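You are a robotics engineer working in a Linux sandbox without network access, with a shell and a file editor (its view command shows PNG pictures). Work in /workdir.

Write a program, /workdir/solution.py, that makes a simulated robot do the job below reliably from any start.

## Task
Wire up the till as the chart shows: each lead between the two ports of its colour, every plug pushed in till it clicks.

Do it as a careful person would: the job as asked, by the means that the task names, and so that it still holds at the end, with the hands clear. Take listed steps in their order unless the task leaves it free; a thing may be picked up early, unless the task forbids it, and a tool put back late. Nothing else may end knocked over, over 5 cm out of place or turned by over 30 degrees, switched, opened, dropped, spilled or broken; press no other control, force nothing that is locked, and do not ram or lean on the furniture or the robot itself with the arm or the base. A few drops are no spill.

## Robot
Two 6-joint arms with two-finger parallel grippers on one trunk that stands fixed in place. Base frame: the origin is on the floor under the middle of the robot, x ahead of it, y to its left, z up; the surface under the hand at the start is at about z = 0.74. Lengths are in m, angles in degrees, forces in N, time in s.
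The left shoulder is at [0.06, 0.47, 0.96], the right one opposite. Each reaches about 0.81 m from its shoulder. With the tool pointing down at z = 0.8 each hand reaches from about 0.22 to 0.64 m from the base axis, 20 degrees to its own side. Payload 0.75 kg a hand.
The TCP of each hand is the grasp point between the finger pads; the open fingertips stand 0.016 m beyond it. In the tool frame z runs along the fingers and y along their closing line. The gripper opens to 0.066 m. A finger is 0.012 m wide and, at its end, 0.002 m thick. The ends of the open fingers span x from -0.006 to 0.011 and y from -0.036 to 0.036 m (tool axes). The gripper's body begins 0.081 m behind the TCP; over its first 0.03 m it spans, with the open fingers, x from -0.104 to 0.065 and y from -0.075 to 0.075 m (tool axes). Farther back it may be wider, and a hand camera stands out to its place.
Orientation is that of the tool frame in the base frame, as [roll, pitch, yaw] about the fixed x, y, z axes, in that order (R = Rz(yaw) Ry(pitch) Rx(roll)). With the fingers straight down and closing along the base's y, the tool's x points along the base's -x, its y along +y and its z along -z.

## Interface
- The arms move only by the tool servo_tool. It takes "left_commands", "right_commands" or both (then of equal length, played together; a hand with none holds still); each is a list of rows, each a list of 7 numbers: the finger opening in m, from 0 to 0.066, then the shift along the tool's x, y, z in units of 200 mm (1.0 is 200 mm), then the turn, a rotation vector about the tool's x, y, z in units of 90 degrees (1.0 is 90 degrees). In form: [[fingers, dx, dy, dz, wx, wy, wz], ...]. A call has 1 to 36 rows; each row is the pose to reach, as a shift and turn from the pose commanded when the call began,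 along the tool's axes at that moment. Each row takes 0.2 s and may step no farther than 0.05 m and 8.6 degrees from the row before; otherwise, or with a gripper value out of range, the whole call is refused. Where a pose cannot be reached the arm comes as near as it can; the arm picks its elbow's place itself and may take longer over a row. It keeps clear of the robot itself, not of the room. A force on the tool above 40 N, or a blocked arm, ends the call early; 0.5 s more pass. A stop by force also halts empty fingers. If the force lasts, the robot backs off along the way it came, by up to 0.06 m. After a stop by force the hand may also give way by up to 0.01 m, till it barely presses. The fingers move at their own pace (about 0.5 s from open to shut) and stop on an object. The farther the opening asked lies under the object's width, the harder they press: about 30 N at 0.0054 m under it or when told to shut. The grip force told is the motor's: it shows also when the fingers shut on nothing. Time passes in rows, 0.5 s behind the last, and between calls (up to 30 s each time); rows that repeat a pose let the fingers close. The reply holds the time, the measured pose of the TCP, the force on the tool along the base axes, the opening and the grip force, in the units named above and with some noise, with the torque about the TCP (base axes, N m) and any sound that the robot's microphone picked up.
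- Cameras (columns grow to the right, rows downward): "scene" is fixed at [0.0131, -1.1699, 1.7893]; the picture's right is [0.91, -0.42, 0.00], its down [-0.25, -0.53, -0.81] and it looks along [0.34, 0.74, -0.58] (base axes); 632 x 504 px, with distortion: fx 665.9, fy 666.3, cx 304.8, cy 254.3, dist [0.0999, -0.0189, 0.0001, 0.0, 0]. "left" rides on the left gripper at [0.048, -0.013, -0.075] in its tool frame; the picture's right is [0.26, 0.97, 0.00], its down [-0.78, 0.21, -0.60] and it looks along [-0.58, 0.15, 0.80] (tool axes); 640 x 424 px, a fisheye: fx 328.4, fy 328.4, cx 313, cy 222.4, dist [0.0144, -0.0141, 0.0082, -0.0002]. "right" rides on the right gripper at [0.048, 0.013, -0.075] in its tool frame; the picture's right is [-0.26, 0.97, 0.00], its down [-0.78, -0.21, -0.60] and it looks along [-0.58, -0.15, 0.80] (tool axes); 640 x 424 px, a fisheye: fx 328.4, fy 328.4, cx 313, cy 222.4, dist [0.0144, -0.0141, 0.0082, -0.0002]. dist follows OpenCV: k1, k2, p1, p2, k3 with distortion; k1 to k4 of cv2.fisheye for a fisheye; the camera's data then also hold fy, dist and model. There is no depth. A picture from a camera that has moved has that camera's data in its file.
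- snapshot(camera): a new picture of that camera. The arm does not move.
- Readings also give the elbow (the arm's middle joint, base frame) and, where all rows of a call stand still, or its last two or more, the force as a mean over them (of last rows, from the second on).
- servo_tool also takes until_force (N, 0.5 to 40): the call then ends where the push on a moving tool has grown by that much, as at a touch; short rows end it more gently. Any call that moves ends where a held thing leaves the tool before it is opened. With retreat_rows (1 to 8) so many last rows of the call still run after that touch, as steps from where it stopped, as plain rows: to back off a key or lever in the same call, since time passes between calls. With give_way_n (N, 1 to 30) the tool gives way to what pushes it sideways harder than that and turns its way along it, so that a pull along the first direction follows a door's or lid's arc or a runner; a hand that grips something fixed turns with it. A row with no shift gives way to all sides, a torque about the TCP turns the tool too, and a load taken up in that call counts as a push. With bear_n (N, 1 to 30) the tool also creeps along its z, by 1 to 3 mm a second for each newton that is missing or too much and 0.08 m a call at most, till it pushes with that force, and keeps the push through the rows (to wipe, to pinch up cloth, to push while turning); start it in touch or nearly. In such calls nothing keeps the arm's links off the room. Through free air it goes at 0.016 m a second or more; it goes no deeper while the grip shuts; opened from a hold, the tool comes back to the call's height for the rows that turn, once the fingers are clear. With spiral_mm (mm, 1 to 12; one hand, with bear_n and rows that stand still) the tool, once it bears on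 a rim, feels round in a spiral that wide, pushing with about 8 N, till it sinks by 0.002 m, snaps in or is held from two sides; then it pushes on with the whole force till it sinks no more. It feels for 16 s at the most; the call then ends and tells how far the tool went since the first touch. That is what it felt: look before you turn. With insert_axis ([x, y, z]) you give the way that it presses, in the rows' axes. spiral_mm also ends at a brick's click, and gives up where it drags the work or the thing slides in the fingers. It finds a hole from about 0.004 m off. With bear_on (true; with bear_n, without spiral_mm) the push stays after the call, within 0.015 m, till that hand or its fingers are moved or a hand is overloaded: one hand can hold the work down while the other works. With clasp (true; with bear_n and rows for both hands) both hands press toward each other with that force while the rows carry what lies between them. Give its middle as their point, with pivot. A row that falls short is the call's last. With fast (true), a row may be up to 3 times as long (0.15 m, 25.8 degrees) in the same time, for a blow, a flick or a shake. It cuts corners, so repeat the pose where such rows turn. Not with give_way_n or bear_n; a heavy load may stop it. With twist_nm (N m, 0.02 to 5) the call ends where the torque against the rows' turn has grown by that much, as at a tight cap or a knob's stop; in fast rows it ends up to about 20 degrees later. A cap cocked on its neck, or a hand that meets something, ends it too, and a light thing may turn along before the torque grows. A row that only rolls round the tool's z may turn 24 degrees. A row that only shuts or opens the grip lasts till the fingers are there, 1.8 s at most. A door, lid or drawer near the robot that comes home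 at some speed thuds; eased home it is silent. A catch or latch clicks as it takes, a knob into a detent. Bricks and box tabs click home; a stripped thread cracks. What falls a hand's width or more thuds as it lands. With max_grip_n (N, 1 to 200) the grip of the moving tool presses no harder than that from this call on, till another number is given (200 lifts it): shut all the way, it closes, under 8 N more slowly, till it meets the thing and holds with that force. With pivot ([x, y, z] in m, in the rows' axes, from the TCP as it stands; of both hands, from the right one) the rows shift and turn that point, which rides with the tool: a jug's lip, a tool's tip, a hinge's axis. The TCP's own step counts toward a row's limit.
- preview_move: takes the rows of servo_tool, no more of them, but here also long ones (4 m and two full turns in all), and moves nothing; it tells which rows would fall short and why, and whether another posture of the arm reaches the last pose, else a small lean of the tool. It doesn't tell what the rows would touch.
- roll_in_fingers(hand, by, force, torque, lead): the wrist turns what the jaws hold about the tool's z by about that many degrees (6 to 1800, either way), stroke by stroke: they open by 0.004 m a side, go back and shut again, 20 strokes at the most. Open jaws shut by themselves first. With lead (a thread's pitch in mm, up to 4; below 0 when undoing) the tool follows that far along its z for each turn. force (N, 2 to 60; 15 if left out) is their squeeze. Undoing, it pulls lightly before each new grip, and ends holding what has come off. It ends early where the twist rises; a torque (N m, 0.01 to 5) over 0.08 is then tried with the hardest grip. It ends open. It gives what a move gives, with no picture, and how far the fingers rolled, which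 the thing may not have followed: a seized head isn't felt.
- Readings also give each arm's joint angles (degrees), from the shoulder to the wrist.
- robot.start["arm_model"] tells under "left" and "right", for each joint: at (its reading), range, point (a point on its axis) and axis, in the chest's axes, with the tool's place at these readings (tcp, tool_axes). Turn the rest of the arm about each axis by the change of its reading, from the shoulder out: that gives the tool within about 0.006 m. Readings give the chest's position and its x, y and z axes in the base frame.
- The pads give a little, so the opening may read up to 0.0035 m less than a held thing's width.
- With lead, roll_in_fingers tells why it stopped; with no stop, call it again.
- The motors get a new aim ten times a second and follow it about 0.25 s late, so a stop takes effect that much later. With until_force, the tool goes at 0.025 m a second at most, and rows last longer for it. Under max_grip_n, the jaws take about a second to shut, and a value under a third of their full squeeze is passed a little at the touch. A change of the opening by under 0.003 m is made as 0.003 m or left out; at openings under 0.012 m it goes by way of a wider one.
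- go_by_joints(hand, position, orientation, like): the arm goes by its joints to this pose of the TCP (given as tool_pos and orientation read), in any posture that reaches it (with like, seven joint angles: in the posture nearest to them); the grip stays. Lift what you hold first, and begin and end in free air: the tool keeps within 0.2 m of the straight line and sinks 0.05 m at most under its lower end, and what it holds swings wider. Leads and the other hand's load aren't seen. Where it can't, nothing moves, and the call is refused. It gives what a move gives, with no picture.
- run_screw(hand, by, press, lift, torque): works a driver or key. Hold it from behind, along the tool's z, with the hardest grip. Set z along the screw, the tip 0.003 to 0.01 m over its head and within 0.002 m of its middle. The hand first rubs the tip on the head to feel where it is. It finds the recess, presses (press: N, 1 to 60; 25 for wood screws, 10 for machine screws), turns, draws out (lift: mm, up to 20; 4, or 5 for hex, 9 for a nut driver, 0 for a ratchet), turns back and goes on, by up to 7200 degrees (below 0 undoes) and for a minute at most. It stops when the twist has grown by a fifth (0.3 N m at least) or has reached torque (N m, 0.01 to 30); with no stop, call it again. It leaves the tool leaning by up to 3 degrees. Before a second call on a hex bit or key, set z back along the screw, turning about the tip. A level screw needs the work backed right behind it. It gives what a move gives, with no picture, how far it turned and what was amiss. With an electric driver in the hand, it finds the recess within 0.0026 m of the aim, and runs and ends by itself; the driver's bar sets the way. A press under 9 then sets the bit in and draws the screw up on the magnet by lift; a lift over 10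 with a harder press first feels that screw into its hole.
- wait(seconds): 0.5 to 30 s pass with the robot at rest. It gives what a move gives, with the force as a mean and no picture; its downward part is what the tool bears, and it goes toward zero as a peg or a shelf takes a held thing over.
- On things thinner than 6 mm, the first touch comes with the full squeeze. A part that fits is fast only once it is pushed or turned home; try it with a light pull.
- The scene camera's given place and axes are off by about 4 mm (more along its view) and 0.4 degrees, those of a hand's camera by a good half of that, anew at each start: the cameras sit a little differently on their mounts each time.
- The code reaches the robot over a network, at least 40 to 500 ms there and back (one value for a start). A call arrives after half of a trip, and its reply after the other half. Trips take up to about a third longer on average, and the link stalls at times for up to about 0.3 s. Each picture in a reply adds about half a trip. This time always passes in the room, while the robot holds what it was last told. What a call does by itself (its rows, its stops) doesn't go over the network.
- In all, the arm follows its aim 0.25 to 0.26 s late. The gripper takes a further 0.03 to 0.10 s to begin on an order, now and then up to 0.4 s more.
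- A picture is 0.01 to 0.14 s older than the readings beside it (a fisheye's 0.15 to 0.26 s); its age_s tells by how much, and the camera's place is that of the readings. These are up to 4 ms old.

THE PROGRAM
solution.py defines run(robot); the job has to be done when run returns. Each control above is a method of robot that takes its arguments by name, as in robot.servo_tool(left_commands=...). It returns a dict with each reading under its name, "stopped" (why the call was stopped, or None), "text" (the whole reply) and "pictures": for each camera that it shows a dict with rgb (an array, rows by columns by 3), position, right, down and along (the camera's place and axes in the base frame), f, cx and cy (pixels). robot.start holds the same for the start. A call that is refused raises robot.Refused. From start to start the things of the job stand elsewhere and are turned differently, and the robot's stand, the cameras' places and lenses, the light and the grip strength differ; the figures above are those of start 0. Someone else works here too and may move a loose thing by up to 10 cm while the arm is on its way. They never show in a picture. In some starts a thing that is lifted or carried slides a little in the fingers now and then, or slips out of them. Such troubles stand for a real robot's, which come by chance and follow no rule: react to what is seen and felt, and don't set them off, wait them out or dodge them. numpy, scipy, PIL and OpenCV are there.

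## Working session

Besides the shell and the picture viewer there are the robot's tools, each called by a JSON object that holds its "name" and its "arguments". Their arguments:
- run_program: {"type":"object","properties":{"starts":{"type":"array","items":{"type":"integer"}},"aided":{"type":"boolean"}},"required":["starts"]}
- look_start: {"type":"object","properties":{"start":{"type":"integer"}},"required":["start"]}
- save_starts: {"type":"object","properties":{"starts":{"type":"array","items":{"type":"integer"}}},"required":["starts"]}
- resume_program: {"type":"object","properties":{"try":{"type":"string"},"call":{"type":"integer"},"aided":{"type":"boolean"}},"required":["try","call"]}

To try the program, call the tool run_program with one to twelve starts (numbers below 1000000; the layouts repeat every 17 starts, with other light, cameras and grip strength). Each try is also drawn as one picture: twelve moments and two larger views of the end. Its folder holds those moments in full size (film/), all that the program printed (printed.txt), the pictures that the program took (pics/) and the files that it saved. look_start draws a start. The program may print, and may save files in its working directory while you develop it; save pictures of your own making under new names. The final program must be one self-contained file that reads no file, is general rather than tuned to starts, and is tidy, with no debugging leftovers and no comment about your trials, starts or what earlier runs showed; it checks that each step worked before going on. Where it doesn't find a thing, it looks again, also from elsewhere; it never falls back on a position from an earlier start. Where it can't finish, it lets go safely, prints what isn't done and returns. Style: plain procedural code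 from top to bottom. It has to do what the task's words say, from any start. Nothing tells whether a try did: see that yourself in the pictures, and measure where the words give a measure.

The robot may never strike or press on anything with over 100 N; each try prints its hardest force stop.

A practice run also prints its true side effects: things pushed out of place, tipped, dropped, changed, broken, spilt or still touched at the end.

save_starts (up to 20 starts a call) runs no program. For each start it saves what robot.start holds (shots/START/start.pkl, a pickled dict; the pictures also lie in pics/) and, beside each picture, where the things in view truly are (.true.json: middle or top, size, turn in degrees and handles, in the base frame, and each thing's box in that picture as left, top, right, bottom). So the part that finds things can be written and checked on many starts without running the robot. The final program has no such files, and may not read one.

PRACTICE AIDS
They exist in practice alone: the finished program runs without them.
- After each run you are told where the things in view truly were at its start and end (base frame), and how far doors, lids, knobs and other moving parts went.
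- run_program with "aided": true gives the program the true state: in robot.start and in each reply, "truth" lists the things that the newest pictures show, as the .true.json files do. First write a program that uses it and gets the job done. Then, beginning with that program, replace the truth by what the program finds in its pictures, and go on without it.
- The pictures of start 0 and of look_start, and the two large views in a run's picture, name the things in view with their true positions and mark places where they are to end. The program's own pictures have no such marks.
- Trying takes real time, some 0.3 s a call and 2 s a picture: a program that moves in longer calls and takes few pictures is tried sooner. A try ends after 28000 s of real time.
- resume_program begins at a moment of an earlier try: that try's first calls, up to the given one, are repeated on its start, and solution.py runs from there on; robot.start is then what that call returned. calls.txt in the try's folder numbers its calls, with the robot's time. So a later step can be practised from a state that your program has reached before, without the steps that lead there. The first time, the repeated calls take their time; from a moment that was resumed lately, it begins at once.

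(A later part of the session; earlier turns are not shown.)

```bash
cd /workdir && wc -l src/*.py && cat src/a_head.py src/c_motion.py
```

```text
  233 src/a_head.py
  358 src/b_vision.py
  123 src/c_motion.py
  234 src/d_world.py
  214 src/e_plan.py
  418 src/f_act.py
   82 src/g_main.py
 1662 total
"""Wire up the till: each of the four leads goes between the two ports of its colour."""
import itertools

import cv2
import numpy as np
from scipy import ndimage
from scipy.optimize import least_squares
from scipy.sparse.csgraph import dijkstra
from scipy.spatial.distance import cdist
from scipy.spatial.transform import Rotation

HANDS = ("left", "right")
COLOURS = ("yellow", "red", "blue", "green")
TABLE_Z = 0.74
PORT_Z = 0.7853
RAD = np.pi / 180

# A plug's frame lies in the middle of its body: x toward the tip, y across its wide side.
BODY = {"yellow": (0.015, 0.0085, 0.0065), "red": (0.015, 0.0065, 0.0065),
        "blue": (0.015, 0.0085, 0.0065), "green": (0.015, 0.0105, 0.0065)}
TIP = {"yellow": 0.013, "red": 0.010, "blue": 0.009, "green": 0.009}
ROUNDING = 0.0023
BOOT = (0.010, 0.0046, 0.003)  # length, radius at the body, radius at the cord
BY_BOOT = -0.022  # where along a plug the fingers take it by its boot
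CORD_END = np.array([-0.035, 0, 0])  # where the cord begins to bend behind a plug

# A port's frame lies in the middle of its coloured plate: x into the device, z up.
PLATE = (0.01485, 0.01085, 0.0036)  # half width, half height, corner radius
HOLE = {"yellow": (0.0073, 0.0054, 0.0002), "red": (0.0038, 0.0039, 0.0037),
        "blue": (0.0073, 0.0037, 0.0002), "green": (0.0084, 0.0038, 0.0002)}

# The devices from left to right, as on the chart. Ports: how far left of the middle of the face they lie.
# Boxes: from and to behind the face, half width, top. Push: how many newtons the device takes without sliding.
DEVICES = {"cash drawer": {"ports": {"yellow": -0.085}, "push": 16, "boxes": [(0, 0.285, 0.125, 0.83)]},
           "printer": {"ports": {"yellow": 0.05, "red": 0.0, "blue": -0.05}, "push": 8.5,
                       "boxes": [(0, 0.18, 0.08, 0.825), (0.032, 0.15, 0.066, 0.865)]},
           "till": {"ports": {"blue": 0.07, "red": 0.0, "green": -0.07}, "push": 16,
                    "boxes": [(0, 0.2, 0.12, 0.822), (0.115, 0.2, 0.12, 1.0)]},
           "scale": {"ports": {"green": 0.055}, "push": 12, "boxes": [(0, 0.2, 0.105, 0.836)]}}
DECK = (0.174, 0.838)  # front edge and top of the deck that carries the arms

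WOOD = np.array([130.0, 104.0, 72.0])
HUE = {"yellow": (41, 66, 0.55), "red": (-18, 13, 0.42),  # from, to, least saturation
       "blue": (205, 240, 0.42), "green": (110, 165, 0.36)}
TINT = {"yellow": (0, 1, -1.2), "red": (1, -1.15, 0), "blue": (-0.5, -0.5, 1), "green": (-1, 1, 0)}

# By how much each joint reads beyond its aim after turning up, and after turning down.
LAG = np.array([[-0.14, -0.55, -0.42, -0.04, -0.05, -0.1], [0.14, 1.55, 0.4, 0.04, 0.22, 0.1]]) * RAD
STIFFNESS = np.array([170, 200, 370, 75, 160, 20])  # N m per radian
JOINT_RANGE = np.array([[-170, -100, 28, -110, 10, -168], [170, 67, 170, 110, 122, 168]])

PAD = np.array([0.003, 0.0, 0.012])  # the spot between the fingertips that holds a plug, in the tool's frame
FINGER_EDGE = np.array([[-0.031, 0.0076, -0.06], [0, 0, 0.016]])  # the far edge of a shut finger, as the camera sees it
MARGIN = 5  # pixels beside a finger's edge that are not trusted
# Points on the outside of the gripper's rail, far block, camera and wrist, in the tool's frame.
GRIPPER = np.array([*itertools.product((-0.024, 0, 0.022), np.linspace(-0.075, 0.075, 11), (-0.08, -0.1)),
                    *itertools.product((-0.104, -0.08, -0.055), (-0.023, 0, 0.023), (-0.098, -0.138)),
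                    *itertools.product((0.04, 0.065), (-0.025, 0, 0.025), (-0.068, -0.09)),
                    *itertools.product((-0.03, 0.03), (-0.03, 0.03), (-0.13, -0.17, -0.21))])
# The same for a finger, its y counted from its pad, beginning with the four corners of its tip.
FINGER = np.array([(x, y, 0.016 - t) for t in (0, 0.008, 0.016, 0.024, 0.033, 0.042, 0.052, 0.063, 0.075)
                   for y in (0, min(0.002 + 0.42 * t, 0.028))
                   for x in np.linspace(-min(0.002 + 0.42 * t, 0.029), min(0.008 + 0.35 * t, 0.029), 5 if y and t else 2)])
WIGGLE = np.tile([2.2, 5.5, -2.2, -5.5], 8) * RAD  # rolling the hand to and fro, row by row
WIDE_WIGGLE = np.tile([4.5, 9, 1.8, -4.5, -9, -1.8], 5) * RAD
FINE_WIGGLE = np.tile([1.0, 2.5, -1.0, -2.5], 8) * RAD
DETOURS = ((0, 0), (0, 0.025), (0.4, 0.025), (0, 0.06), (0.6, 0.06), (1, 0.11), (1, 0.17))  # share inward, metres up
SIDE = {"left": 1, "right": -1}
ORDER = ("yellow", "green", "red", "blue")

# Where the left hand looks from (x, y, z, heading, tilt); the right hand's posts are their mirror images.
POSTS = [(0.28, 0.03, 0.96, 0, -10), (0.31, 0.02, 0.88, -10, 20), (0.33, -0.02, 0.93, 60, 0),
         (0.33, 0.28, 0.93, -60, 0), (0.31, 0.28, 0.88, 10, 20), (0.28, 0.25, 0.96, 0, -10),
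         (0.3, 0.15, 0.9, 0, 25), (0.3, 0.36, 0.92, 20, 10), (0.26, 0.15, 0.93, 30, -20), (0.33, 0.14, 0.9, -30, 0)]
# Where the tip is aimed across a port, try after try.
AIM_OFFSETS = [(0, 0), (0, 0), (0, 0.0012), (0, -0.0012), (0.0012, 0), (-0.0012, 0), (0, 0.0022), (0, -0.0022)]

ARM = {}
FACES = {}  # each device's face, as a frame like that of a port
PORTS = [{"device": name, "colour": colour, "offset": offset, "wired": False, "lost": False, "tries": 0}
         for name, device in DEVICES.items() for colour, offset in device["ports"].items()]
LOOSE = {colour: [] for colour in COLOURS}  # the plugs on the table, the latest seen first
CELL = 0.002
GRID = np.stack(np.meshgrid(np.arange(0.1, 0.7, CELL), np.arange(-0.6, 0.6, CELL), TABLE_Z + 0.002, indexing="ij"), -1)[:, :, 0]
CORDS = np.zeros(GRID.shape[:2], int)  # for each cell of the table: 0, or the number of the colour lying there
SNAGS = {colour: [] for colour in COLOURS}  # where a cord runs in under a device, and how much of it is free
MISSES = []  # grips that have failed, with the pose of the plug
RESTS = []  # where plugs have been laid down
HEARD = []


# ---------------------------------------------------------------- geometry

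def rot_x(a):
    c, s = np.cos(a), np.sin(a)
    return np.array([[1, 0, 0], [0, c, -s], [0, s, c]])


def rot_y(a):
    c, s = np.cos(a), np.sin(a)
    return np.array([[c, 0, s], [0, 1, 0], [-s, 0, c]])


def rot_z(a):
    c, s = np.cos(a), np.sin(a)
    return np.array([[c, -s, 0], [s, c, 0], [0, 0, 1]])


def frame(place=(0, 0, 0), turn=np.eye(3)):
    pose = np.eye(4)
    pose[:3, :3], pose[:3, 3] = turn, place
    return pose


def twist_frame(twist):
    return frame(twist[:3], cv2.Rodrigues(np.array(twist[3:], float))[0])


def frame_twist(pose):
    return np.r_[pose[:3, 3], Rotation.from_matrix(pose[:3, :3]).as_rotvec()]


def inverse(pose):
    return frame(-pose[:3, 3] @ pose[:3, :3], pose[:3, :3].T)


def shifted(pose, shift):
    """The pose moved along the base axes."""
    return frame(pose[:3, 3] + shift, pose[:3, :3])


def apply(pose, points):
    return points @ pose[:3, :3].T + pose[:3, 3]


def heading(pose):
    return np.arctan2(pose[1, 0], pose[0, 0])


def gap(a, b):
    return np.linalg.norm(a[:3, 3] - b[:3, 3])


def unit(v):
    return v / (np.linalg.norm(v, axis=-1, keepdims=True) + 1e-12)


# ---------------------------------------------------------------- the arms' kinematics

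def read_pose(reply, hand):
    turn = Rotation.from_euler("xyz", reply[hand + "_orientation"], degrees=True)
    return frame(reply[hand + "_tool_pos"], turn.as_matrix())


def camera_pose(picture):
    u, _, v = np.linalg.svd(np.array([picture["right"], picture["down"], picture["along"]]).T)
    return frame(picture["position"], u @ v)


def set_up_arm(start, hand):
    model = start["arm_model"][hand]
    shoulder, elbow, wrist = np.array(model["point"])[[1, 3, 5]]
    upper = elbow - shoulder
    arm = ARM[hand] = {
        "sign": np.sign(model["axis"][0][2]),
        "shoulder": shoulder + start["chest position"],
        "upper": np.linalg.norm(upper),
        "fore": np.linalg.norm(wrist - elbow),
        "tool": np.linalg.norm(model["tcp"] - wrist),
        "crank": np.arctan2(np.hypot(*upper[:2]), upper[2]) - model["at"][1] * RAD,
        "errors": np.zeros(17),
        "gain": wood_gain(start["pictures"][hand]["rgb"]),
        "opening": 0.066,
        "width": 0.066,
        "load": None,
        "aim": read_pose(start, hand),
        "way": np.ones(6)}
    arm["mount"] = inverse(arm["aim"]) @ camera_pose(start["pictures"][hand])
    arm["joints"] = joints_for(hand, arm["aim"])


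def pose_for(hand, q):
    arm = ARM[hand]
    s, turn = arm["sign"], rot_z(arm["sign"] * q[0])
    place = arm["shoulder"] + (turn @ rot_y(q[1] + arm["crank"]))[:, 2] * arm["upper"]
    turn = turn @ rot_y(q[1] + q[2])
    place = place + turn[:, 2] * arm["fore"]
    turn = turn @ rot_z(s * q[3]) @ rot_y(q[4]) @ rot_z(s * q[5])
    return frame(place + turn[:, 2] * arm["tool"], turn)


def joints_for(hand, pose):
    """Joint angles with the elbow up; beyond its reach the arm is stretched toward the pose."""
    arm = ARM[hand]
    s, a, b = arm["sign"], arm["upper"], arm["fore"]
    wrist = pose[:3, 3] - pose[:3, 2] * arm["tool"] - arm["shoulder"]
    waist = np.arctan2(wrist[1], wrist[0])
    bend = np.arccos(np.clip((wrist @ wrist - a * a - b * b) / (2 * a * b), -1, 1))
    lean = np.arctan2(np.hypot(*wrist[:2]), wrist[2]) - np.arctan2(b * np.sin(bend), a + b * np.cos(bend))
    m = (rot_z(waist) @ rot_y(lean + bend)).T @ pose[:3, :3]
    return np.array([s * waist, lean - arm["crank"], bend + arm["crank"], s * np.arctan2(m[1, 2], m[0, 2]),
                     np.arccos(np.clip(m[2, 2], -1, 1)), s * np.arctan2(m[2, 1], -m[2, 0])])


def base_error(hand, errors):
    shoulder = frame(ARM[hand]["shoulder"])
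    return shoulder @ twist_frame(np.r_[errors[12:], 0]) @ inverse(shoulder)


def true_tool(hand, q=None, errors=None):
    """Where the tool really is at these readings. The errors: 6 joint offsets, 6 of the camera's mount, 5 of the base."""
    q = ARM[hand]["joints"] if q is None else q
    errors = ARM[hand]["errors"] if errors is None else errors
    return base_error(hand, errors) @ pose_for(hand, q + errors[:6])


def true_camera(hand, q, errors=None):
    errors = ARM[hand]["errors"] if errors is None else errors
    return true_tool(hand, q, errors) @ ARM[hand]["mount"] @ twist_frame(errors[6:12])


def jacobian(hand, point):
    """How a point in the tool's frame moves with each joint."""
    q = ARM[hand]["joints"]
    return np.array([apply(true_tool(hand, q + d), point) - apply(true_tool(hand), point) for d in np.eye(6) * 1e-5]).T / 1e-5


def readings_for(hand, pose):
    """What the joints read when the tool really is at this pose."""
    errors = ARM[hand]["errors"]
    return joints_for(hand, inverse(base_error(hand, errors)) @ pose) - errors[:6]


# ---------------------------------------------------------------- moving

def tool_turn(yaw, tilt, lean=0.0):
    """The fingers point down and by the tilt toward the heading; the camera looks that way from behind them."""
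    return rot_z(yaw) @ rot_x(lean) @ rot_y(np.pi - tilt)


def backed(pose, distance):
    return pose @ frame((0, 0, -distance))


def joint_room(q):
    """By how many degrees the joints stay within their working range; below zero they do not."""
    return min((q / RAD - JOINT_RANGE[0]).min(), (JOINT_RANGE[1] - q / RAD).min())


def between(a, b, step, turn):
    """Poses along the straight way from a to b, b included."""
    way = frame_twist(inverse(a) @ b)
    count = int(max(1, np.ceil(np.linalg.norm(way[:3]) / step), np.ceil(np.linalg.norm(way[3:]) / turn)))
    return [a @ twist_frame(way * k / count) for k in range(1, count + 1)]


def swing(a, b):
    """Readings along the way on which every joint turns evenly."""
    count = int(np.ceil(abs((b - a) * [1.3, 1.3, 1, 0.8, 0.8, 0.7]).max() / (4 * RAD))) + 1
    return [a + (b - a) * k / count for k in range(1, count + 1)]


def listen(reply):
    HEARD.append(str(reply.get("heard", "")))
    return reply


def trailing(arm, q):
    """By how much the joints read beyond their aims at this posture; the shoulder's share grows with the reach."""
    reach = arm["upper"] * np.sin(q[1] + arm["crank"]) + arm["fore"] * np.sin(q[1] + q[2])
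    return np.where(arm["way"] > 0, *LAG) * [1, reach / 0.43, 1, 1, 1, 1]


def send(robot, hand, aims, **options):
    """Gives the motors these aims one after the other, in as many rows and calls as that takes."""
    arm = ARM[hand]
    aims = [pose for a, b in zip([arm["aim"]] + aims, aims) for pose in between(a, b, 0.047, 8 * RAD)]
    for first in range(0, len(aims), 36):
        part = aims[first:first + 36]
        ways = [frame_twist(inverse(arm["aim"]) @ aim) for aim in part]
        rows = [[float(v) for v in (arm["opening"], *way[:3] / 0.2, *way[3:] / (np.pi / 2))] for way in ways]
        reply = listen(robot.servo_tool(**{hand + "_commands": rows}, **options))
        arm["joints"], arm["width"] = joints_for(hand, read_pose(reply, hand)), reply[hand + "_gripper_width"]
        arm["force"] = np.array(reply.get(hand + "_mean force", reply[hand + "_ft_force"]))
        if "the measured one" in reply["text"]:
            arm["aim"] = read_pose(reply, hand)
        elif reply["stopped"] or "out of reach" in reply["text"]:
            arm["aim"] = pose_for(hand, arm["joints"] - trailing(arm, arm["joints"]))
        else:
            arm["aim"] = part[-1]
            continue
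        raise RuntimeError(f"the {hand} arm was held up")


def follow(robot, hand, path):
    """Takes the joints through these readings. Each joint trails its aim by its friction, so the aim runs ahead."""
    arm = ARM[hand]
    aim, last, turned, aims = joints_for(hand, arm["aim"]), arm["joints"], arm["joints"], []
    for q in path:
        moves = abs(q - last) > 0.03 * RAD
        turned = np.where(moves & (np.sign(q - last) != arm["way"]), last, turned)
        arm["way"] = np.where(moves, np.sign(q - last), arm["way"])
        aim = np.where(moves, q - trailing(arm, q), aim)
        last = np.where(moves, q, last)
        aims.append(pose_for(hand, aim))
    send(robot, hand, aims + aims[-1:] * 2)
    # A joint that has just slid some way tells where its aim really is.
    slid = (arm["joints"] - turned) * arm["way"] > 0.3 * RAD
    arm["aim"] = pose_for(hand, np.where(slid, arm["joints"] - trailing(arm, arm["joints"]), aim))


def go_straight(robot, hand, *poses, step=0.02):
    stops = [true_tool(hand), *poses]
    follow(robot, hand, [readings_for(hand, pose) for a, b in zip(stops, stops[1:]) for pose in between(a, b, step, 6 * RAD)])


def step_aim(robot, hand, step, rows=3):
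    send(robot, hand, [pose_for(hand, joints_for(hand, ARM[hand]["aim"]) + step)] * rows)


def nudge(robot, hand, pose):
    """A small step: the aim moves by what is missing, and through most of the play of a joint that has to turn back."""
    arm = ARM[hand]
    step = readings_for(hand, pose) - arm["joints"]
    back = (step * arm["way"] < 0) & (abs(step) > np.array([0.08, 0.1, 0.12, 0.6, 0.4, 0.6]) * RAD)
    arm["way"] = np.where(back, -arm["way"], arm["way"])
    step_aim(robot, hand, step + 0.7 * back * arm["way"] * (LAG[1] - LAG[0]))


def ease_off(robot, hand):
    """Takes the push off the tool without moving it."""
    arm = ARM[hand]
    send(robot, hand, [pose_for(hand, arm["joints"] - trailing(arm, arm["joints"]))] * 2)


def set_down(robot, hand, pose):
    """From just above this pose, lowers the tool to it or till it meets the table."""
    arm = ARM[hand]
    touching = min(arm["force"][2] + 4.5, 13)
    for _ in range(3):
        if gap(true_tool(hand), pose) > 0.012:
            raise RuntimeError(f"the {hand} fingers do not get down to the table")
        if arm["force"][2] > touching or abs(apply(inverse(pose), true_tool(hand)[:3, 3]) / [0.002, 0.0015, 0.001]).max() < 1:
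            return
        nudge(robot, hand, pose)


def set_fingers(robot, hand, opening):
    ARM[hand]["opening"] = opening
    send(robot, hand, [ARM[hand]["aim"]] * 5)


def look(robot, hand):
    return make_view(hand, listen(robot.snapshot(camera=hand))["pictures"][hand])
```

```bash
cd /workdir && cat src/d_world.py
```

```text
# ---------------------------------------------------------------- what stands where

def port_pose(port):
    return FACES[port["device"]] @ frame((0, port["offset"], 0))


def note_port(port, pose):
    FACES[port["device"]] = frame(pose[:3, 3], rot_z(heading(pose))) @ frame((0, -port["offset"], 0))


def empty_ports(colour):
    return [port for port in PORTS if port["colour"] == colour and not port["wired"]]


def seated(port):
    """The pose of a plug that is home in this port."""
    return port_pose(port) @ frame((-BODY[port["colour"]][0], 0, 0))


def plug_box(colour, pose):
    length = BODY[colour][0] + (TIP[colour] + BOOT[0]) / 2
    return pose @ frame(((TIP[colour] - BOOT[0]) / 2, 0, 0)), (length, *BODY[colour][1:])


def device_boxes():
    return [(face @ frame(((front + back) / 2, 0, top - 0.2 - PORT_Z)), ((back - front) / 2, half, 0.2))
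            for name, face in FACES.items() for front, back, half, top in DEVICES[name]["boxes"]]


def obstacles(loose=()):
    """The boxes to keep clear of: the deck, the devices, the plugs in them and these loose plugs."""
    boxes = [(frame((DECK[0] - 0.5, 0, DECK[1] - 0.02)), (0.5, 1.0, 0.02))] + device_boxes()
    boxes += [plug_box(port["colour"], seated(port)) for port in PORTS if port["wired"]]
    return boxes + [plug_box(plug["colour"], plug["pose"]) for plug in loose]


def clearance(points, boxes):
    into = np.array([inverse(pose) for pose, _ in boxes])
    local = points @ into[:, :3, :3].transpose(0, 2, 1) + into[:, None, :3, 3]
    return box_distance(local, np.array([half for _, half in boxes])[:, None], 0).min()


def finger_points(opening, count=None):
    finger = FINGER[:count] + [0, opening / 2, 0]
    return np.vstack([finger, finger * [1, -1, 1]])


def hand_points(opening):
    return np.vstack([finger_points(opening), GRIPPER])


def other_hand(hand):
    return HANDS[1 - HANDS.index(hand)]


def arm_room(hand, points):
    """How far (m) these points stay off the other hand."""
    other = other_hand(hand)
    return cdist(points, apply(true_tool(other), hand_points(ARM[other]["width"]))).min() - 0.02


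def hand_room(hand, pose, points, boxes):
    """How far (m) these points of the hand stay off the boxes. The robot keeps a distance from its deck, by its readings."""
    read = pose_for(hand, readings_for(hand, pose))
    return min(clearance(apply(pose, points), boxes), clearance(apply(read, points), boxes[:1]) - 0.009)


def overreach(colour, pose, slack=0.0):
    """By how much (m) a plug at this pose draws its cord beyond what is free of it, where it is held fast."""
    tethers = SNAGS[colour] + [(port_pose(port)[:3, 3], 0.33) for port in PORTS if port["colour"] == colour and port["wired"]]
    return max([0] + [np.linalg.norm(apply(pose, CORD_END) - spot) - free + slack for spot, free in tethers])


def cords_at(points):
    cells = np.round((points[..., :2] - GRID[0, 0, :2]) / CELL).astype(int).clip(0, np.array(CORDS.shape) - 1)
    return CORDS[cells[..., 0], cells[..., 1]]


def on_open_table(view, plug):
    """False for what only seems to lie on the table: a spot inside a device, or one behind a plug that is home."""
    eye, place = view["camera"][:3, 3], plug["pose"][:3, 3]
    homes = [seated(port)[:3, 3] for port in PORTS if port["wired"] and port["colour"] == plug["colour"]]
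    return (clearance(place[None], obstacles()[:1] + device_boxes()) > 0
            and all(np.linalg.norm(np.cross(home - eye, unit(place - eye))) > 0.012 for home in homes))


def is_gone(view, plug):
    """Whether a near view shows bare table where the plug was."""
    shape = plug_look(view, plug["colour"], plug["pose"])[2]
    bare = view["wood"] & ~view["mask"][plug["colour"]]
    return gap(plug["pose"], view["camera"]) < 0.31 and shape.sum() > 50 and bare[shape].mean() > 0.8


def track_ports(view):
    """Moves a device whose empty port shows away from its place, and notes a port that has lost its plug."""
    for colour in COLOURS:
        for pose in find_ports(view, colour):
            port = min((port for port in PORTS if port["colour"] == colour), key=lambda port: gap(port_pose(port), pose))
            off, far = gap(port_pose(port), pose), gap(pose, view["camera"])
            if far < 0.3 and off < (0.025 if port["wired"] else 0.12):
                port["wired"] = False
                if off > 0.03 or port["lost"]:
                    note_port(port, pose)
                    port["lost"] = far > 0.26


def take_in(view):
    """Brings the devices, the loose plugs and the map of the cords up to date. Gives the plugs that the view shows."""
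    track_ports(view)
    shown, bodies = [], np.zeros((len(COLOURS), *view["wood"].shape), bool)
    for colour, body in zip(COLOURS, bodies):
        seen = [plug for plug in find_plugs(view, colour) if on_open_table(view, plug)]
        seen.sort(key=lambda plug: -plug["merit"])
        known = [plug for plug in LOOSE[colour] if not is_gone(view, plug)]
        LOOSE[colour] = []
        for plug in [plug for plug in seen if gap(plug["pose"], view["camera"]) < 0.31] + known + seen:
            apart = all(gap(plug["pose"], other["pose"]) > 0.013 for other in LOOSE[colour])
            if apart and len(LOOSE[colour]) < len(empty_ports(colour)):
                LOOSE[colour].append(plug)
                body |= ndimage.binary_dilation(plug_look(view, colour, plug["pose"])[2], iterations=4)
        shown += seen
    local = apply(inverse(view["camera"]), GRID)
    pixels, near = to_pixels(view["lens"], local), np.linalg.norm(local, axis=-1) < 0.31
    CORDS[near & (sample(view["wood"] | bodies.any(axis=0), pixels) > 0.5)] = 0
    for number, (colour, body) in enumerate(zip(COLOURS, bodies), 1):
        CORDS[near & (sample(view["mask"][colour] & ~body, pixels) > 0.5)] = number
    return shown


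def place_devices(marks, views):
    """Sets each device's face from the ports among the landmarks that lie as on the chart. False if one cannot be placed."""
    spots = {}
    for colour in COLOURS:
        found = sorted((mark for mark in marks if mark["kind"] == ("port", colour)), key=lambda mark: -len(mark["sights"]))
        found = [mark_place(mark) for mark in found]
        spots[colour] = found[:1] + [place for place in found if np.linalg.norm(place - found[0]) > 0.04][:1]
    for name in ("printer", "till"):
        offsets, fits = DEVICES[name]["ports"], []
        for left, right in itertools.combinations(offsets, 2):
            for a, b in itertools.product(spots[left], spots[right]):
                yaw = np.arctan2(b[0] - a[0], a[1] - b[1])
                if abs(np.linalg.norm(a - b) - offsets[left] + offsets[right]) < 0.008 and abs(yaw) < 0.6:
                    middle = (a + b - (offsets[left] + offsets[right]) * rot_z(yaw)[:, 1]) / 2
                    fits.append((offsets[left] - offsets[right], frame([*middle[:2], PORT_Z], rot_z(yaw))))
        if not fits:
            return False
        FACES[name] = max(fits, key=lambda f: f[0])[1]
    for name, colour, neighbour in (("cash drawer", "yellow", "printer"), ("scale", "green", "till")):
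        taken = apply(FACES[neighbour], np.array([0, DEVICES[neighbour]["ports"][colour], 0]))
        spot = next((place for place in spots[colour] if np.linalg.norm(place - taken) > 0.04), None)
        if spot is None:
            return False
        poses = [(gap(pose, view["camera"]), pose) for view in views for pose in find_ports(view, colour)
                 if np.linalg.norm(pose[:3, 3] - spot) < 0.03]
        yaw = np.average([heading(pose) for _, pose in poses], weights=[far ** -4 for far, _ in poses]) if poses else 0.0
        FACES[name] = frame([*spot[:2], PORT_Z], rot_z(yaw)) @ frame((0, -DEVICES[name]["ports"][colour], 0))
    return True


def find_snags(views):
    """Notes where the loop of a cord runs in under a device, as it may be caught there."""
    for (name, face), colour in itertools.product(FACES.items(), COLOURS):
        half = DEVICES[name]["boxes"][0][2]
        foot = apply(face, np.array([(x, y, TABLE_Z + 0.002 - PORT_Z) for x in (-0.004, -0.007) for y in np.arange(-half, half, 0.002)]))
        hits = np.zeros(len(foot), int)
        for view in views:
            local = apply(inverse(view["camera"]), foot)
            hits += (sample(view["mask"][colour], to_pixels(view["lens"], local)) > 0.5) & (np.linalg.norm(local, axis=1) < 0.5)
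        if hits.sum() > 5 and LOOSE[colour]:
            spot = foot[hits > 0].mean(axis=0)
            free = min(np.linalg.norm(apply(plug["pose"], CORD_END) - spot) for plug in LOOSE[colour])
            SNAGS[colour] = [max(SNAGS[colour] + [(spot, free)], key=lambda snag: snag[1])]


# ---------------------------------------------------------------- routes

def post(hand, x, y, z, yaw, tilt):
    """A pose given for the left hand in metres and degrees, mirrored for the right one."""
    return frame((x, y * SIDE[hand], z), tool_turn(yaw * SIDE[hand] * RAD, tilt * RAD))


def route_margin(hand, path):
    """How far (m) the gripper stays off things along these readings."""
    points, boxes = hand_points(max(ARM[hand]["opening"], ARM[hand]["width"])), obstacles()
    points = np.vstack([points, PAD + [[-0.028, 0, 0.012], [0.025, 0, 0]]]) if ARM[hand]["opening"] == 0 else points
    poses = [true_tool(hand, q) for q in path]
    return min(min(hand_room(hand, pose, points, boxes), arm_room(hand, apply(pose, points)),
                   apply(pose, points)[:, 2].min() - TABLE_Z - 0.02) for pose in poses)


def route_strain(hand, path):
    load = ARM[hand]["load"]
    return max(overreach(load["colour"], true_tool(hand, q) @ load["pose"]) for q in path) if load else 0.0


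def travel(robot, hand, goal):
    """Goes through free air by the lowest route that keeps clear of things and does not draw a held lead tight."""
    first, last = ARM[hand]["joints"], readings_for(hand, goal)
    enough = min(0.025, route_margin(hand, [first, last])) - 0.003
    allowed = route_strain(hand, [first, last]) + 0.005
    routes = []
    for turns, (inward, up) in itertools.product(([first, last], [(first + last) / 2]), DETOURS):
        vias = [true_tool(hand, q) for q in turns if up]
        vias = [shifted(via, (inward * (0.31 - via[0, 3]), 0, np.clip(0.82 + up - via[2, 3], 0, up))) for via in vias]
        stops = [first] + [readings_for(hand, via) for via in vias] + [last]
        path = [q for a, b in zip(stops, stops[1:]) for q in swing(a, b)]
        margin, cramp = route_margin(hand, path), max(0, *(-3 - joint_room(q) for q in stops[1:]))
        routes.append((max(0, enough - margin) + 0.3 * max(0, route_strain(hand, path) - allowed) + 0.002 * cramp, margin, path))
        if routes[-1][0] == 0:
            break
    routes = [route for route in routes if route[1] >= min(0, enough)]
    if not routes:
        raise RuntimeError(f"the {hand} arm has no free route")
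    follow(robot, hand, min(routes, key=lambda route: route[0])[2])


def draw_back(robot, hand, distance):
    """Lifts the hand along its fingers, or as near to that as the joints and the things around allow."""
    here, points, boxes, ways = true_tool(hand), hand_points(ARM[hand]["width"]), obstacles(), []
    for ahead, share in itertools.product((0, 0.4, -0.4), (1, 0.7, 0.35, 0)):
        goal = shifted(backed(here, share * distance), (ahead * distance, 0, (1 - share) * distance))
        room = min(hand_room(hand, pose, points, boxes) for pose in between(here, goal, 0.015, 1))
        ways.append((min(room, 0.002) + 0.002 * min(joint_room(readings_for(hand, goal)) + 2, 0), goal))
    go_straight(robot, hand, max(ways, key=lambda way: way[0])[1])


def take_turn(robot, hand):
    """Parks the other arm, so that this one has the table to itself."""
    other = other_hand(hand)
    parked = post(other, 0.28, 0.46, 1.0, 0, 0)
    if gap(true_tool(other), parked) > 0.05:
        travel(robot, other, parked)
```

```bash
cd /workdir && cat src/e_plan.py
```

```text
# ---------------------------------------------------------------- choosing grips and places

def tool_at_port(port, held, depth, off=(0.0, 0.0)):
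    """The tool's pose with the held plug's tip this deep in the port; below zero it is before the face."""
    colour = port["colour"]
    return port_pose(port) @ frame((depth - BODY[colour][0] - TIP[colour], *off)) @ inverse(held)


def port_room(hand, port, held):
    """The joints' room in degrees while the held plug goes into the port; below zero it cannot be done."""
    home = tool_at_port(port, held, TIP[port["colour"]])
    if clearance(apply(home, hand_points(0.03)), obstacles()) < 0.003:
        return -1.0
    before, inside, beyond = (joint_room(readings_for(hand, tool_at_port(port, held, depth))) for depth in (-0.05, 0.015, 0.025))
    return min(before, inside, max(beyond, 0.1))


def held_as_planned(tilt):
    return inverse(frame(-tool_turn(0, tilt * RAD) @ PAD - [0.004, 0, 0], tool_turn(0, tilt * RAD)))


def grip_opening(plug, grip):
    width = 2 * BOOT[1] if grip["along"] == BY_BOOT else 2 * BODY[plug["colour"]][2 if plug["on_side"] else 1]
    return width + grip["spare"]


def grasp_pose(plug, grip):
    """The tool's pose with the fingers on either side of the plug and their tips at the table."""
    yaw = heading(plug["pose"]) + np.pi * grip["reverse"]
    turn = tool_turn(yaw, grip["tilt"] * RAD, grip["lean"] * RAD)
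    pose = frame(apply(plug["pose"], np.array([grip["along"], 0, 0])) - turn @ PAD, turn)
    under = plug["pose"][2, 3] - BODY[plug["colour"]][1 if plug["on_side"] else 2]
    floor = np.clip(under, TABLE_Z - 0.003, TABLE_Z + 0.001)
    up = rot_z(yaw) @ rot_x(grip["lean"] * RAD)[:, 2]
    return shifted(pose, up / up[2] * (floor - apply(pose, finger_points(grip_opening(plug, grip), 4))[:, 2].min()))


def grip_trouble(plug, grip):
    """What speaks against a grip where the plug lies: little room for the joints, or things under the fingers."""
    pose, opening = grasp_pose(plug, grip), grip_opening(plug, grip)
    room = min(joint_room(readings_for(grip["hand"], backed(pose, back))) for back in (0, 0.07))
    if room < 0:
        return np.inf
    points = np.vstack([hand_points(opening) - [0, 0, back] for back in (0, 0.015, 0.035, 0.07)])
    fixed = hand_room(grip["hand"], pose, points, obstacles())
    if fixed < 0.003 or apply(pose, GRIPPER)[:, 2].min() < TABLE_Z + 0.008:
        return np.inf
    others = [plug_box(p["colour"], p["pose"]) for plugs in LOOSE.values() for p in plugs if gap(p["pose"], plug["pose"]) > 0.008]
    others += [(seated(port) @ frame((-0.04, 0, -0.003)), (0.015, 0.004, 0.005)) for port in PORTS if port["wired"]]
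    loose = clearance(apply(pose, points), others) if others else 1.0
    across = np.linspace((opening - grip["spare"]) / 2 + 0.001, opening / 2 + 0.003, 5)
    swept = np.array([(x, side * y, 0.014) for x in np.linspace(-0.006, 0.012, 8) for y in across for side in (-1, 1)])
    cords = cords_at(apply(pose, swept))
    own = cords == COLOURS.index(plug["colour"]) + 1
    return (0.12 * max(0, 8 - room) + 150 * max(0, 0.01 - fixed) + 1200 * max(0, 0.003 - loose) + min(5, 40 * own.mean())
            + min(9, 70 * np.mean((cords > 0) & ~own)) + sum(2.5 * likeness(plug, grip, *miss) for miss in MISSES))


def likeness(plug, grip, missed_pose, missed_grip):
    """How much a grip resembles one that has failed."""
    if gap(plug["pose"], missed_pose) > 0.02:
        return 0.0
    return np.mean([grip[key] == missed_grip[key] for key in ("hand", "tilt", "lean", "reverse", "along")]) ** 3


def port_cost(plug, port):
    """A lead stays uncrossed if its left plug goes to its left port."""
    ports = empty_ports(plug["colour"])
    others = [p for p in LOOSE[plug["colour"]] if gap(p["pose"], plug["pose"]) > 0.008]
    if len(ports) < 2 or not others:
        return 0.0
    is_left = rot_z(heading(plug["pose"]))[:, 1] @ (plug["pose"] - others[0]["pose"])[:3, 3] > 0
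    return 0.0 if is_left == (port is ports[0]) else 1.0


def choose_grip(plug, hands=HANDS):
    """The best grip for a plug: one that takes it straight to a port, or else one to lay it somewhere better."""
    leans, alongs, grips = (0, 10, -10, 20, -20, 30, -30), (-0.004, -0.009, 0.003, 0.009, BY_BOOT), []
    if "only cord" in plug:
        leans, alongs = leans[:3], alongs[-1:]
    for hand in hands:
        for tilt in (25, 20, 30, 15, 35, 10, 40, 45, 0, -10, -20):
            ways = [(port_cost(plug, port) + 0.12 * max(0, 8 - room), port) for port in empty_ports(plug["colour"])
                    for room in [port_room(hand, port, held_as_planned(tilt))] if room > 0 and tilt >= 10 and not plug["on_side"]]
            way_cost, port = min(ways, key=lambda way: way[0], default=(0, None))
            for lean, reverse, along, spare in itertools.product(leans, (False, True), alongs, (0.014, 0.008)):
                direct = port is not None and abs(lean) <= 20 and not reverse and abs(along + 0.003) < 0.007
                cost = way_cost + 0.02 * abs(tilt - 25) if direct else 3.5 + 0.02 * abs(tilt - (0 if plug["on_side"] else 15))
                cost += 0.07 * abs(lean) + 0.5 * reverse + 70 * abs(along + 0.004) + 0.5 * ((spare < 0.01) != (abs(lean) > 15))
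                grips.append({"hand": hand, "tilt": tilt, "lean": lean, "reverse": reverse, "along": along, "spare": spare,
                              "port": port if direct else None, "cost": cost})
    best = None
    for grip in sorted(grips, key=lambda grip: grip["cost"]):
        if best and grip["cost"] >= best["cost"]:
            break
        grip["cost"] += grip_trouble(plug, grip)
        if grip["cost"] < (best["cost"] if best else np.inf):
            best = grip
    return best


def cord_cells(colour):
    """The cells of the table before the devices on which this colour lies."""
    return (CORDS == COLOURS.index(colour) + 1) & (GRID[..., 0] < min(face[0, 3] for face in FACES.values()) - 0.04)


def cord_stretches(colour, end):
    """Straight stretches of a colour's cord, each as the plug whose boot it might be, pointing toward the lead's end."""
    cells, stretches = GRID[cord_cells(colour)], []
    for cell in cells[::4]:
        around = cells[np.linalg.norm(cells - cell, axis=1) < 0.015, :2]
        spreads, axes = np.linalg.eigh(np.cov(around.T, bias=True))
        way = axes[:, 1] * np.sign(axes[:, 1] @ (end - cell)[:2])
        pose = lying_plug(colour, *around.mean(axis=0), np.arctan2(way[1], way[0]), False) @ frame((-BY_BOOT, 0, -0.001))
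        if spreads[0] < 0.0025 ** 2 and spreads[1] > 0.006 ** 2 and all(gap(pose, other["pose"]) > 0.01 for other in stretches):
            stretches.append({"colour": colour, "on_side": False, "pose": pose, "only cord": True})
    return stretches


def cord_end(colour):
    """Where a cord meets its loose plug. A hidden plug is taken to be where much of its colour shows, or by the deck."""
    if LOOSE[colour]:
        return apply(LOOSE[colour][0]["pose"], np.array([-BODY[colour][0] - BOOT[0], 0, 0]))
    cells = cord_cells(colour)
    likely = cells * (ndimage.uniform_filter(np.float32(cells), 9) + 6 * np.clip(DECK[0] + 0.05 - GRID[..., 0], 0, 0.06))
    return GRID.reshape(-1, 3)[likely.argmax()]


def along_cord(colour, end, stretches):
    """How far these stretches lie from the end of a lead, along its cord; a gap in the cord counts for more than its length."""
    spots = [apply(stretch["pose"], np.array([BY_BOOT, 0, 0])) for stretch in stretches]
    points = np.vstack([end, *spots, GRID[cord_cells(colour)]])[:, :2]
    steps = cdist(points, points)
    return dijkstra(steps * (1 + (steps / 0.02) ** 2), indices=0)[1:1 + len(spots)]


def has_room(hand, pose, points, boxes):
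    return joint_room(readings_for(hand, pose)) > 2 and hand_room(hand, pose, points, boxes) > 0.008


def choose_pull(hand, colour, pose, end, along):
    """The shift that takes a cord, gripped at this pose and so far along from its end, to where its plug trails into the open."""
    boxes, points, best = obstacles(), hand_points(0.02), (np.inf, np.zeros(3))
    for shift in np.array([*itertools.product(np.arange(-0.14, 0.15, 0.02), np.arange(-0.14, 0.15, 0.02), [0])]):
        spot = apply(pose, PAD) + shift
        drawn = max(0, np.linalg.norm(spot - end) - along)
        plug = end + drawn * unit(spot - end)
        cost = max(0, 0.06 - drawn) + max(0, 0.29 - plug[0]) + max(0, 0.09 - clearance(plug[None], device_boxes()))
        cost += 0.05 * np.linalg.norm(shift) + overreach(colour, frame(spot - CORD_END), along)
        visits = [shifted(pose, shift), shifted(pose, shift + [0, 0, 0.055]), shifted(pose, shift / 2 + [0, 0, 0.055])]
        if cost < best[0] and all(has_room(hand, visit, points, boxes) for visit in visits):
            best = (cost, shift)
    return best[1]


def tool_at_rest(colour, held, spot, roll):
    """The tool's pose with the held plug at a spot (x, y, heading), rolled, and it or the gripper just on the table."""
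    pose = frame([spot[0], spot[1], TABLE_Z], rot_z(spot[2]) @ rot_x(roll)) @ inverse(held)
    lowest = min(apply(pose, finger_points(0.02))[:, 2].min(), apply(pose, GRIPPER)[:, 2].min() - 0.008,
                 apply(pose @ held, plug_points(colour)[0])[:, 2].min())
    return shifted(pose, (0, 0, TABLE_Z + 0.0005 - lowest))


def choose_rest(hand, colour, held, on_side, port):
    """Where to lay the held plug so that a hand can take it to a port: the tool's pose there.
    A plug on edge is tipped over, by turns to one side and to the other."""
    ports = [port] if port else empty_ports(colour)
    takers = [(h, tilt) for p in ports for h in HANDS for tilt in (15, 25, 35) if port_room(h, p, held_as_planned(tilt)) > 3]
    others = [p for plugs in LOOSE.values() for p in plugs]
    boxes, points, here = obstacles(others), hand_points(0.035), true_tool(hand) @ held
    own = (CORDS == COLOURS.index(colour) + 1) & (len(empty_ports(colour)) < 2)
    space = ndimage.distance_transform_edt((CORDS == 0) | own) * CELL
    yaws, spots = np.r_[-135, -90, -60:61:20, 90, 135, 180] * RAD, []
    for x, y, yaw in itertools.product(np.arange(0.27, 0.48, 0.02), np.arange(-0.4, 0.36, 0.02), yaws):
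        plug = lying_plug(colour, x, y, yaw, False)
        axis = apply(plug, np.array([[a, 0, 0] for a in (-0.04, -0.02, 0, 0.02)]))
        cells = np.round((axis[:, :2] - GRID[0, 0, :2]) / CELL).astype(int)
        cost = 100 * max(0, 0.035 - space[cells[:, 0], cells[:, 1]].min()) + 4 * gap(plug, here) + 15 * max(0, 0.32 - x)
        cost += 0.5 * np.arccos(np.clip(plug[:3, 0] @ here[:3, 0], -1, 1)) + 80 * overreach(colour, plug, 0.04)
        cost += 4 * (abs(yaw) > 65 * RAD) + 1.5 * sum(gap(plug, rest) < 0.035 for laid, rest in RESTS if laid == colour)
        spots.append((cost, (x, y, yaw), plug, axis))
    over = 48 * RAD * (-1) ** sum(laid == colour for laid, _ in RESTS)
    rolls, best = [(over, 0), (-over, 3)] if on_side else [(0, 0)], (np.inf, None)
    for cost, spot, plug, axis in sorted(spots, key=lambda s: s[0]):
        if cost >= best[0]:
            break
        cost += 80 * max(0, 0.045 - clearance(axis, boxes)) + 60 * max(0, 0.07 - clearance(axis, device_boxes()))
        if cost >= best[0]:
            continue
        rooms = [min(joint_room(readings_for(h, plug @ frame(turn=rot_z(swerve)) @ inverse(held_as_planned(tilt))))
                     for swerve in (-0.6, 0.6)) for h, tilt in takers]
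        cost += 0.3 * np.clip(12 - max(rooms, default=0), 0, 20)
        for roll, more in rolls:
            pose = tool_at_rest(colour, held, spot, roll + on_side * np.sign(here[2, 1]) * np.pi / 2)
            visits = [pose, backed(pose, 0.03), backed(pose, 0.07), shifted(pose, (0, 0, 0.025)), shifted(pose, (0, 0, 0.05))]
            if cost + more < best[0] and all(has_room(hand, visit, points, boxes) for visit in visits):
                best = (cost + more, pose)
    return best[1]


def choose_hold(hand):
    """The tool's pose with its fingertips on the printer's lid, clear of the other hand. None if there is no room."""
    boxes, points, side, best = obstacles(), hand_points(0.004), SIDE[hand], (0.015, None)
    for spot, yaw, tilt, roll in itertools.product(((0.1, 0.02), (0.075, 0.03), (0.06, 0.042)), range(0, 91, 10),
                                                   (10, 25, 40, 50, 60), range(-90, 91, 30)):
        place = apply(FACES["printer"], np.array([spot[0], spot[1] * side, DEVICES["printer"]["boxes"][1][3] - PORT_Z]))
        pose = backed(frame(place, tool_turn(-side * yaw * RAD, tilt * RAD) @ rot_z(roll * RAD)), 0.016)
        room = 0.01 + 0.003 * min(joint_room(readings_for(hand, shifted(pose, (0, 0, up)))) for up in (0.04, -0.03))
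        if room > best[0]:
            room = min(room, clearance(apply(pose, GRIPPER), boxes), arm_room(hand, apply(pose, points)), 0.05)
            best = max(best, (room, pose), key=lambda hold: hold[0])
    return best[1]
```

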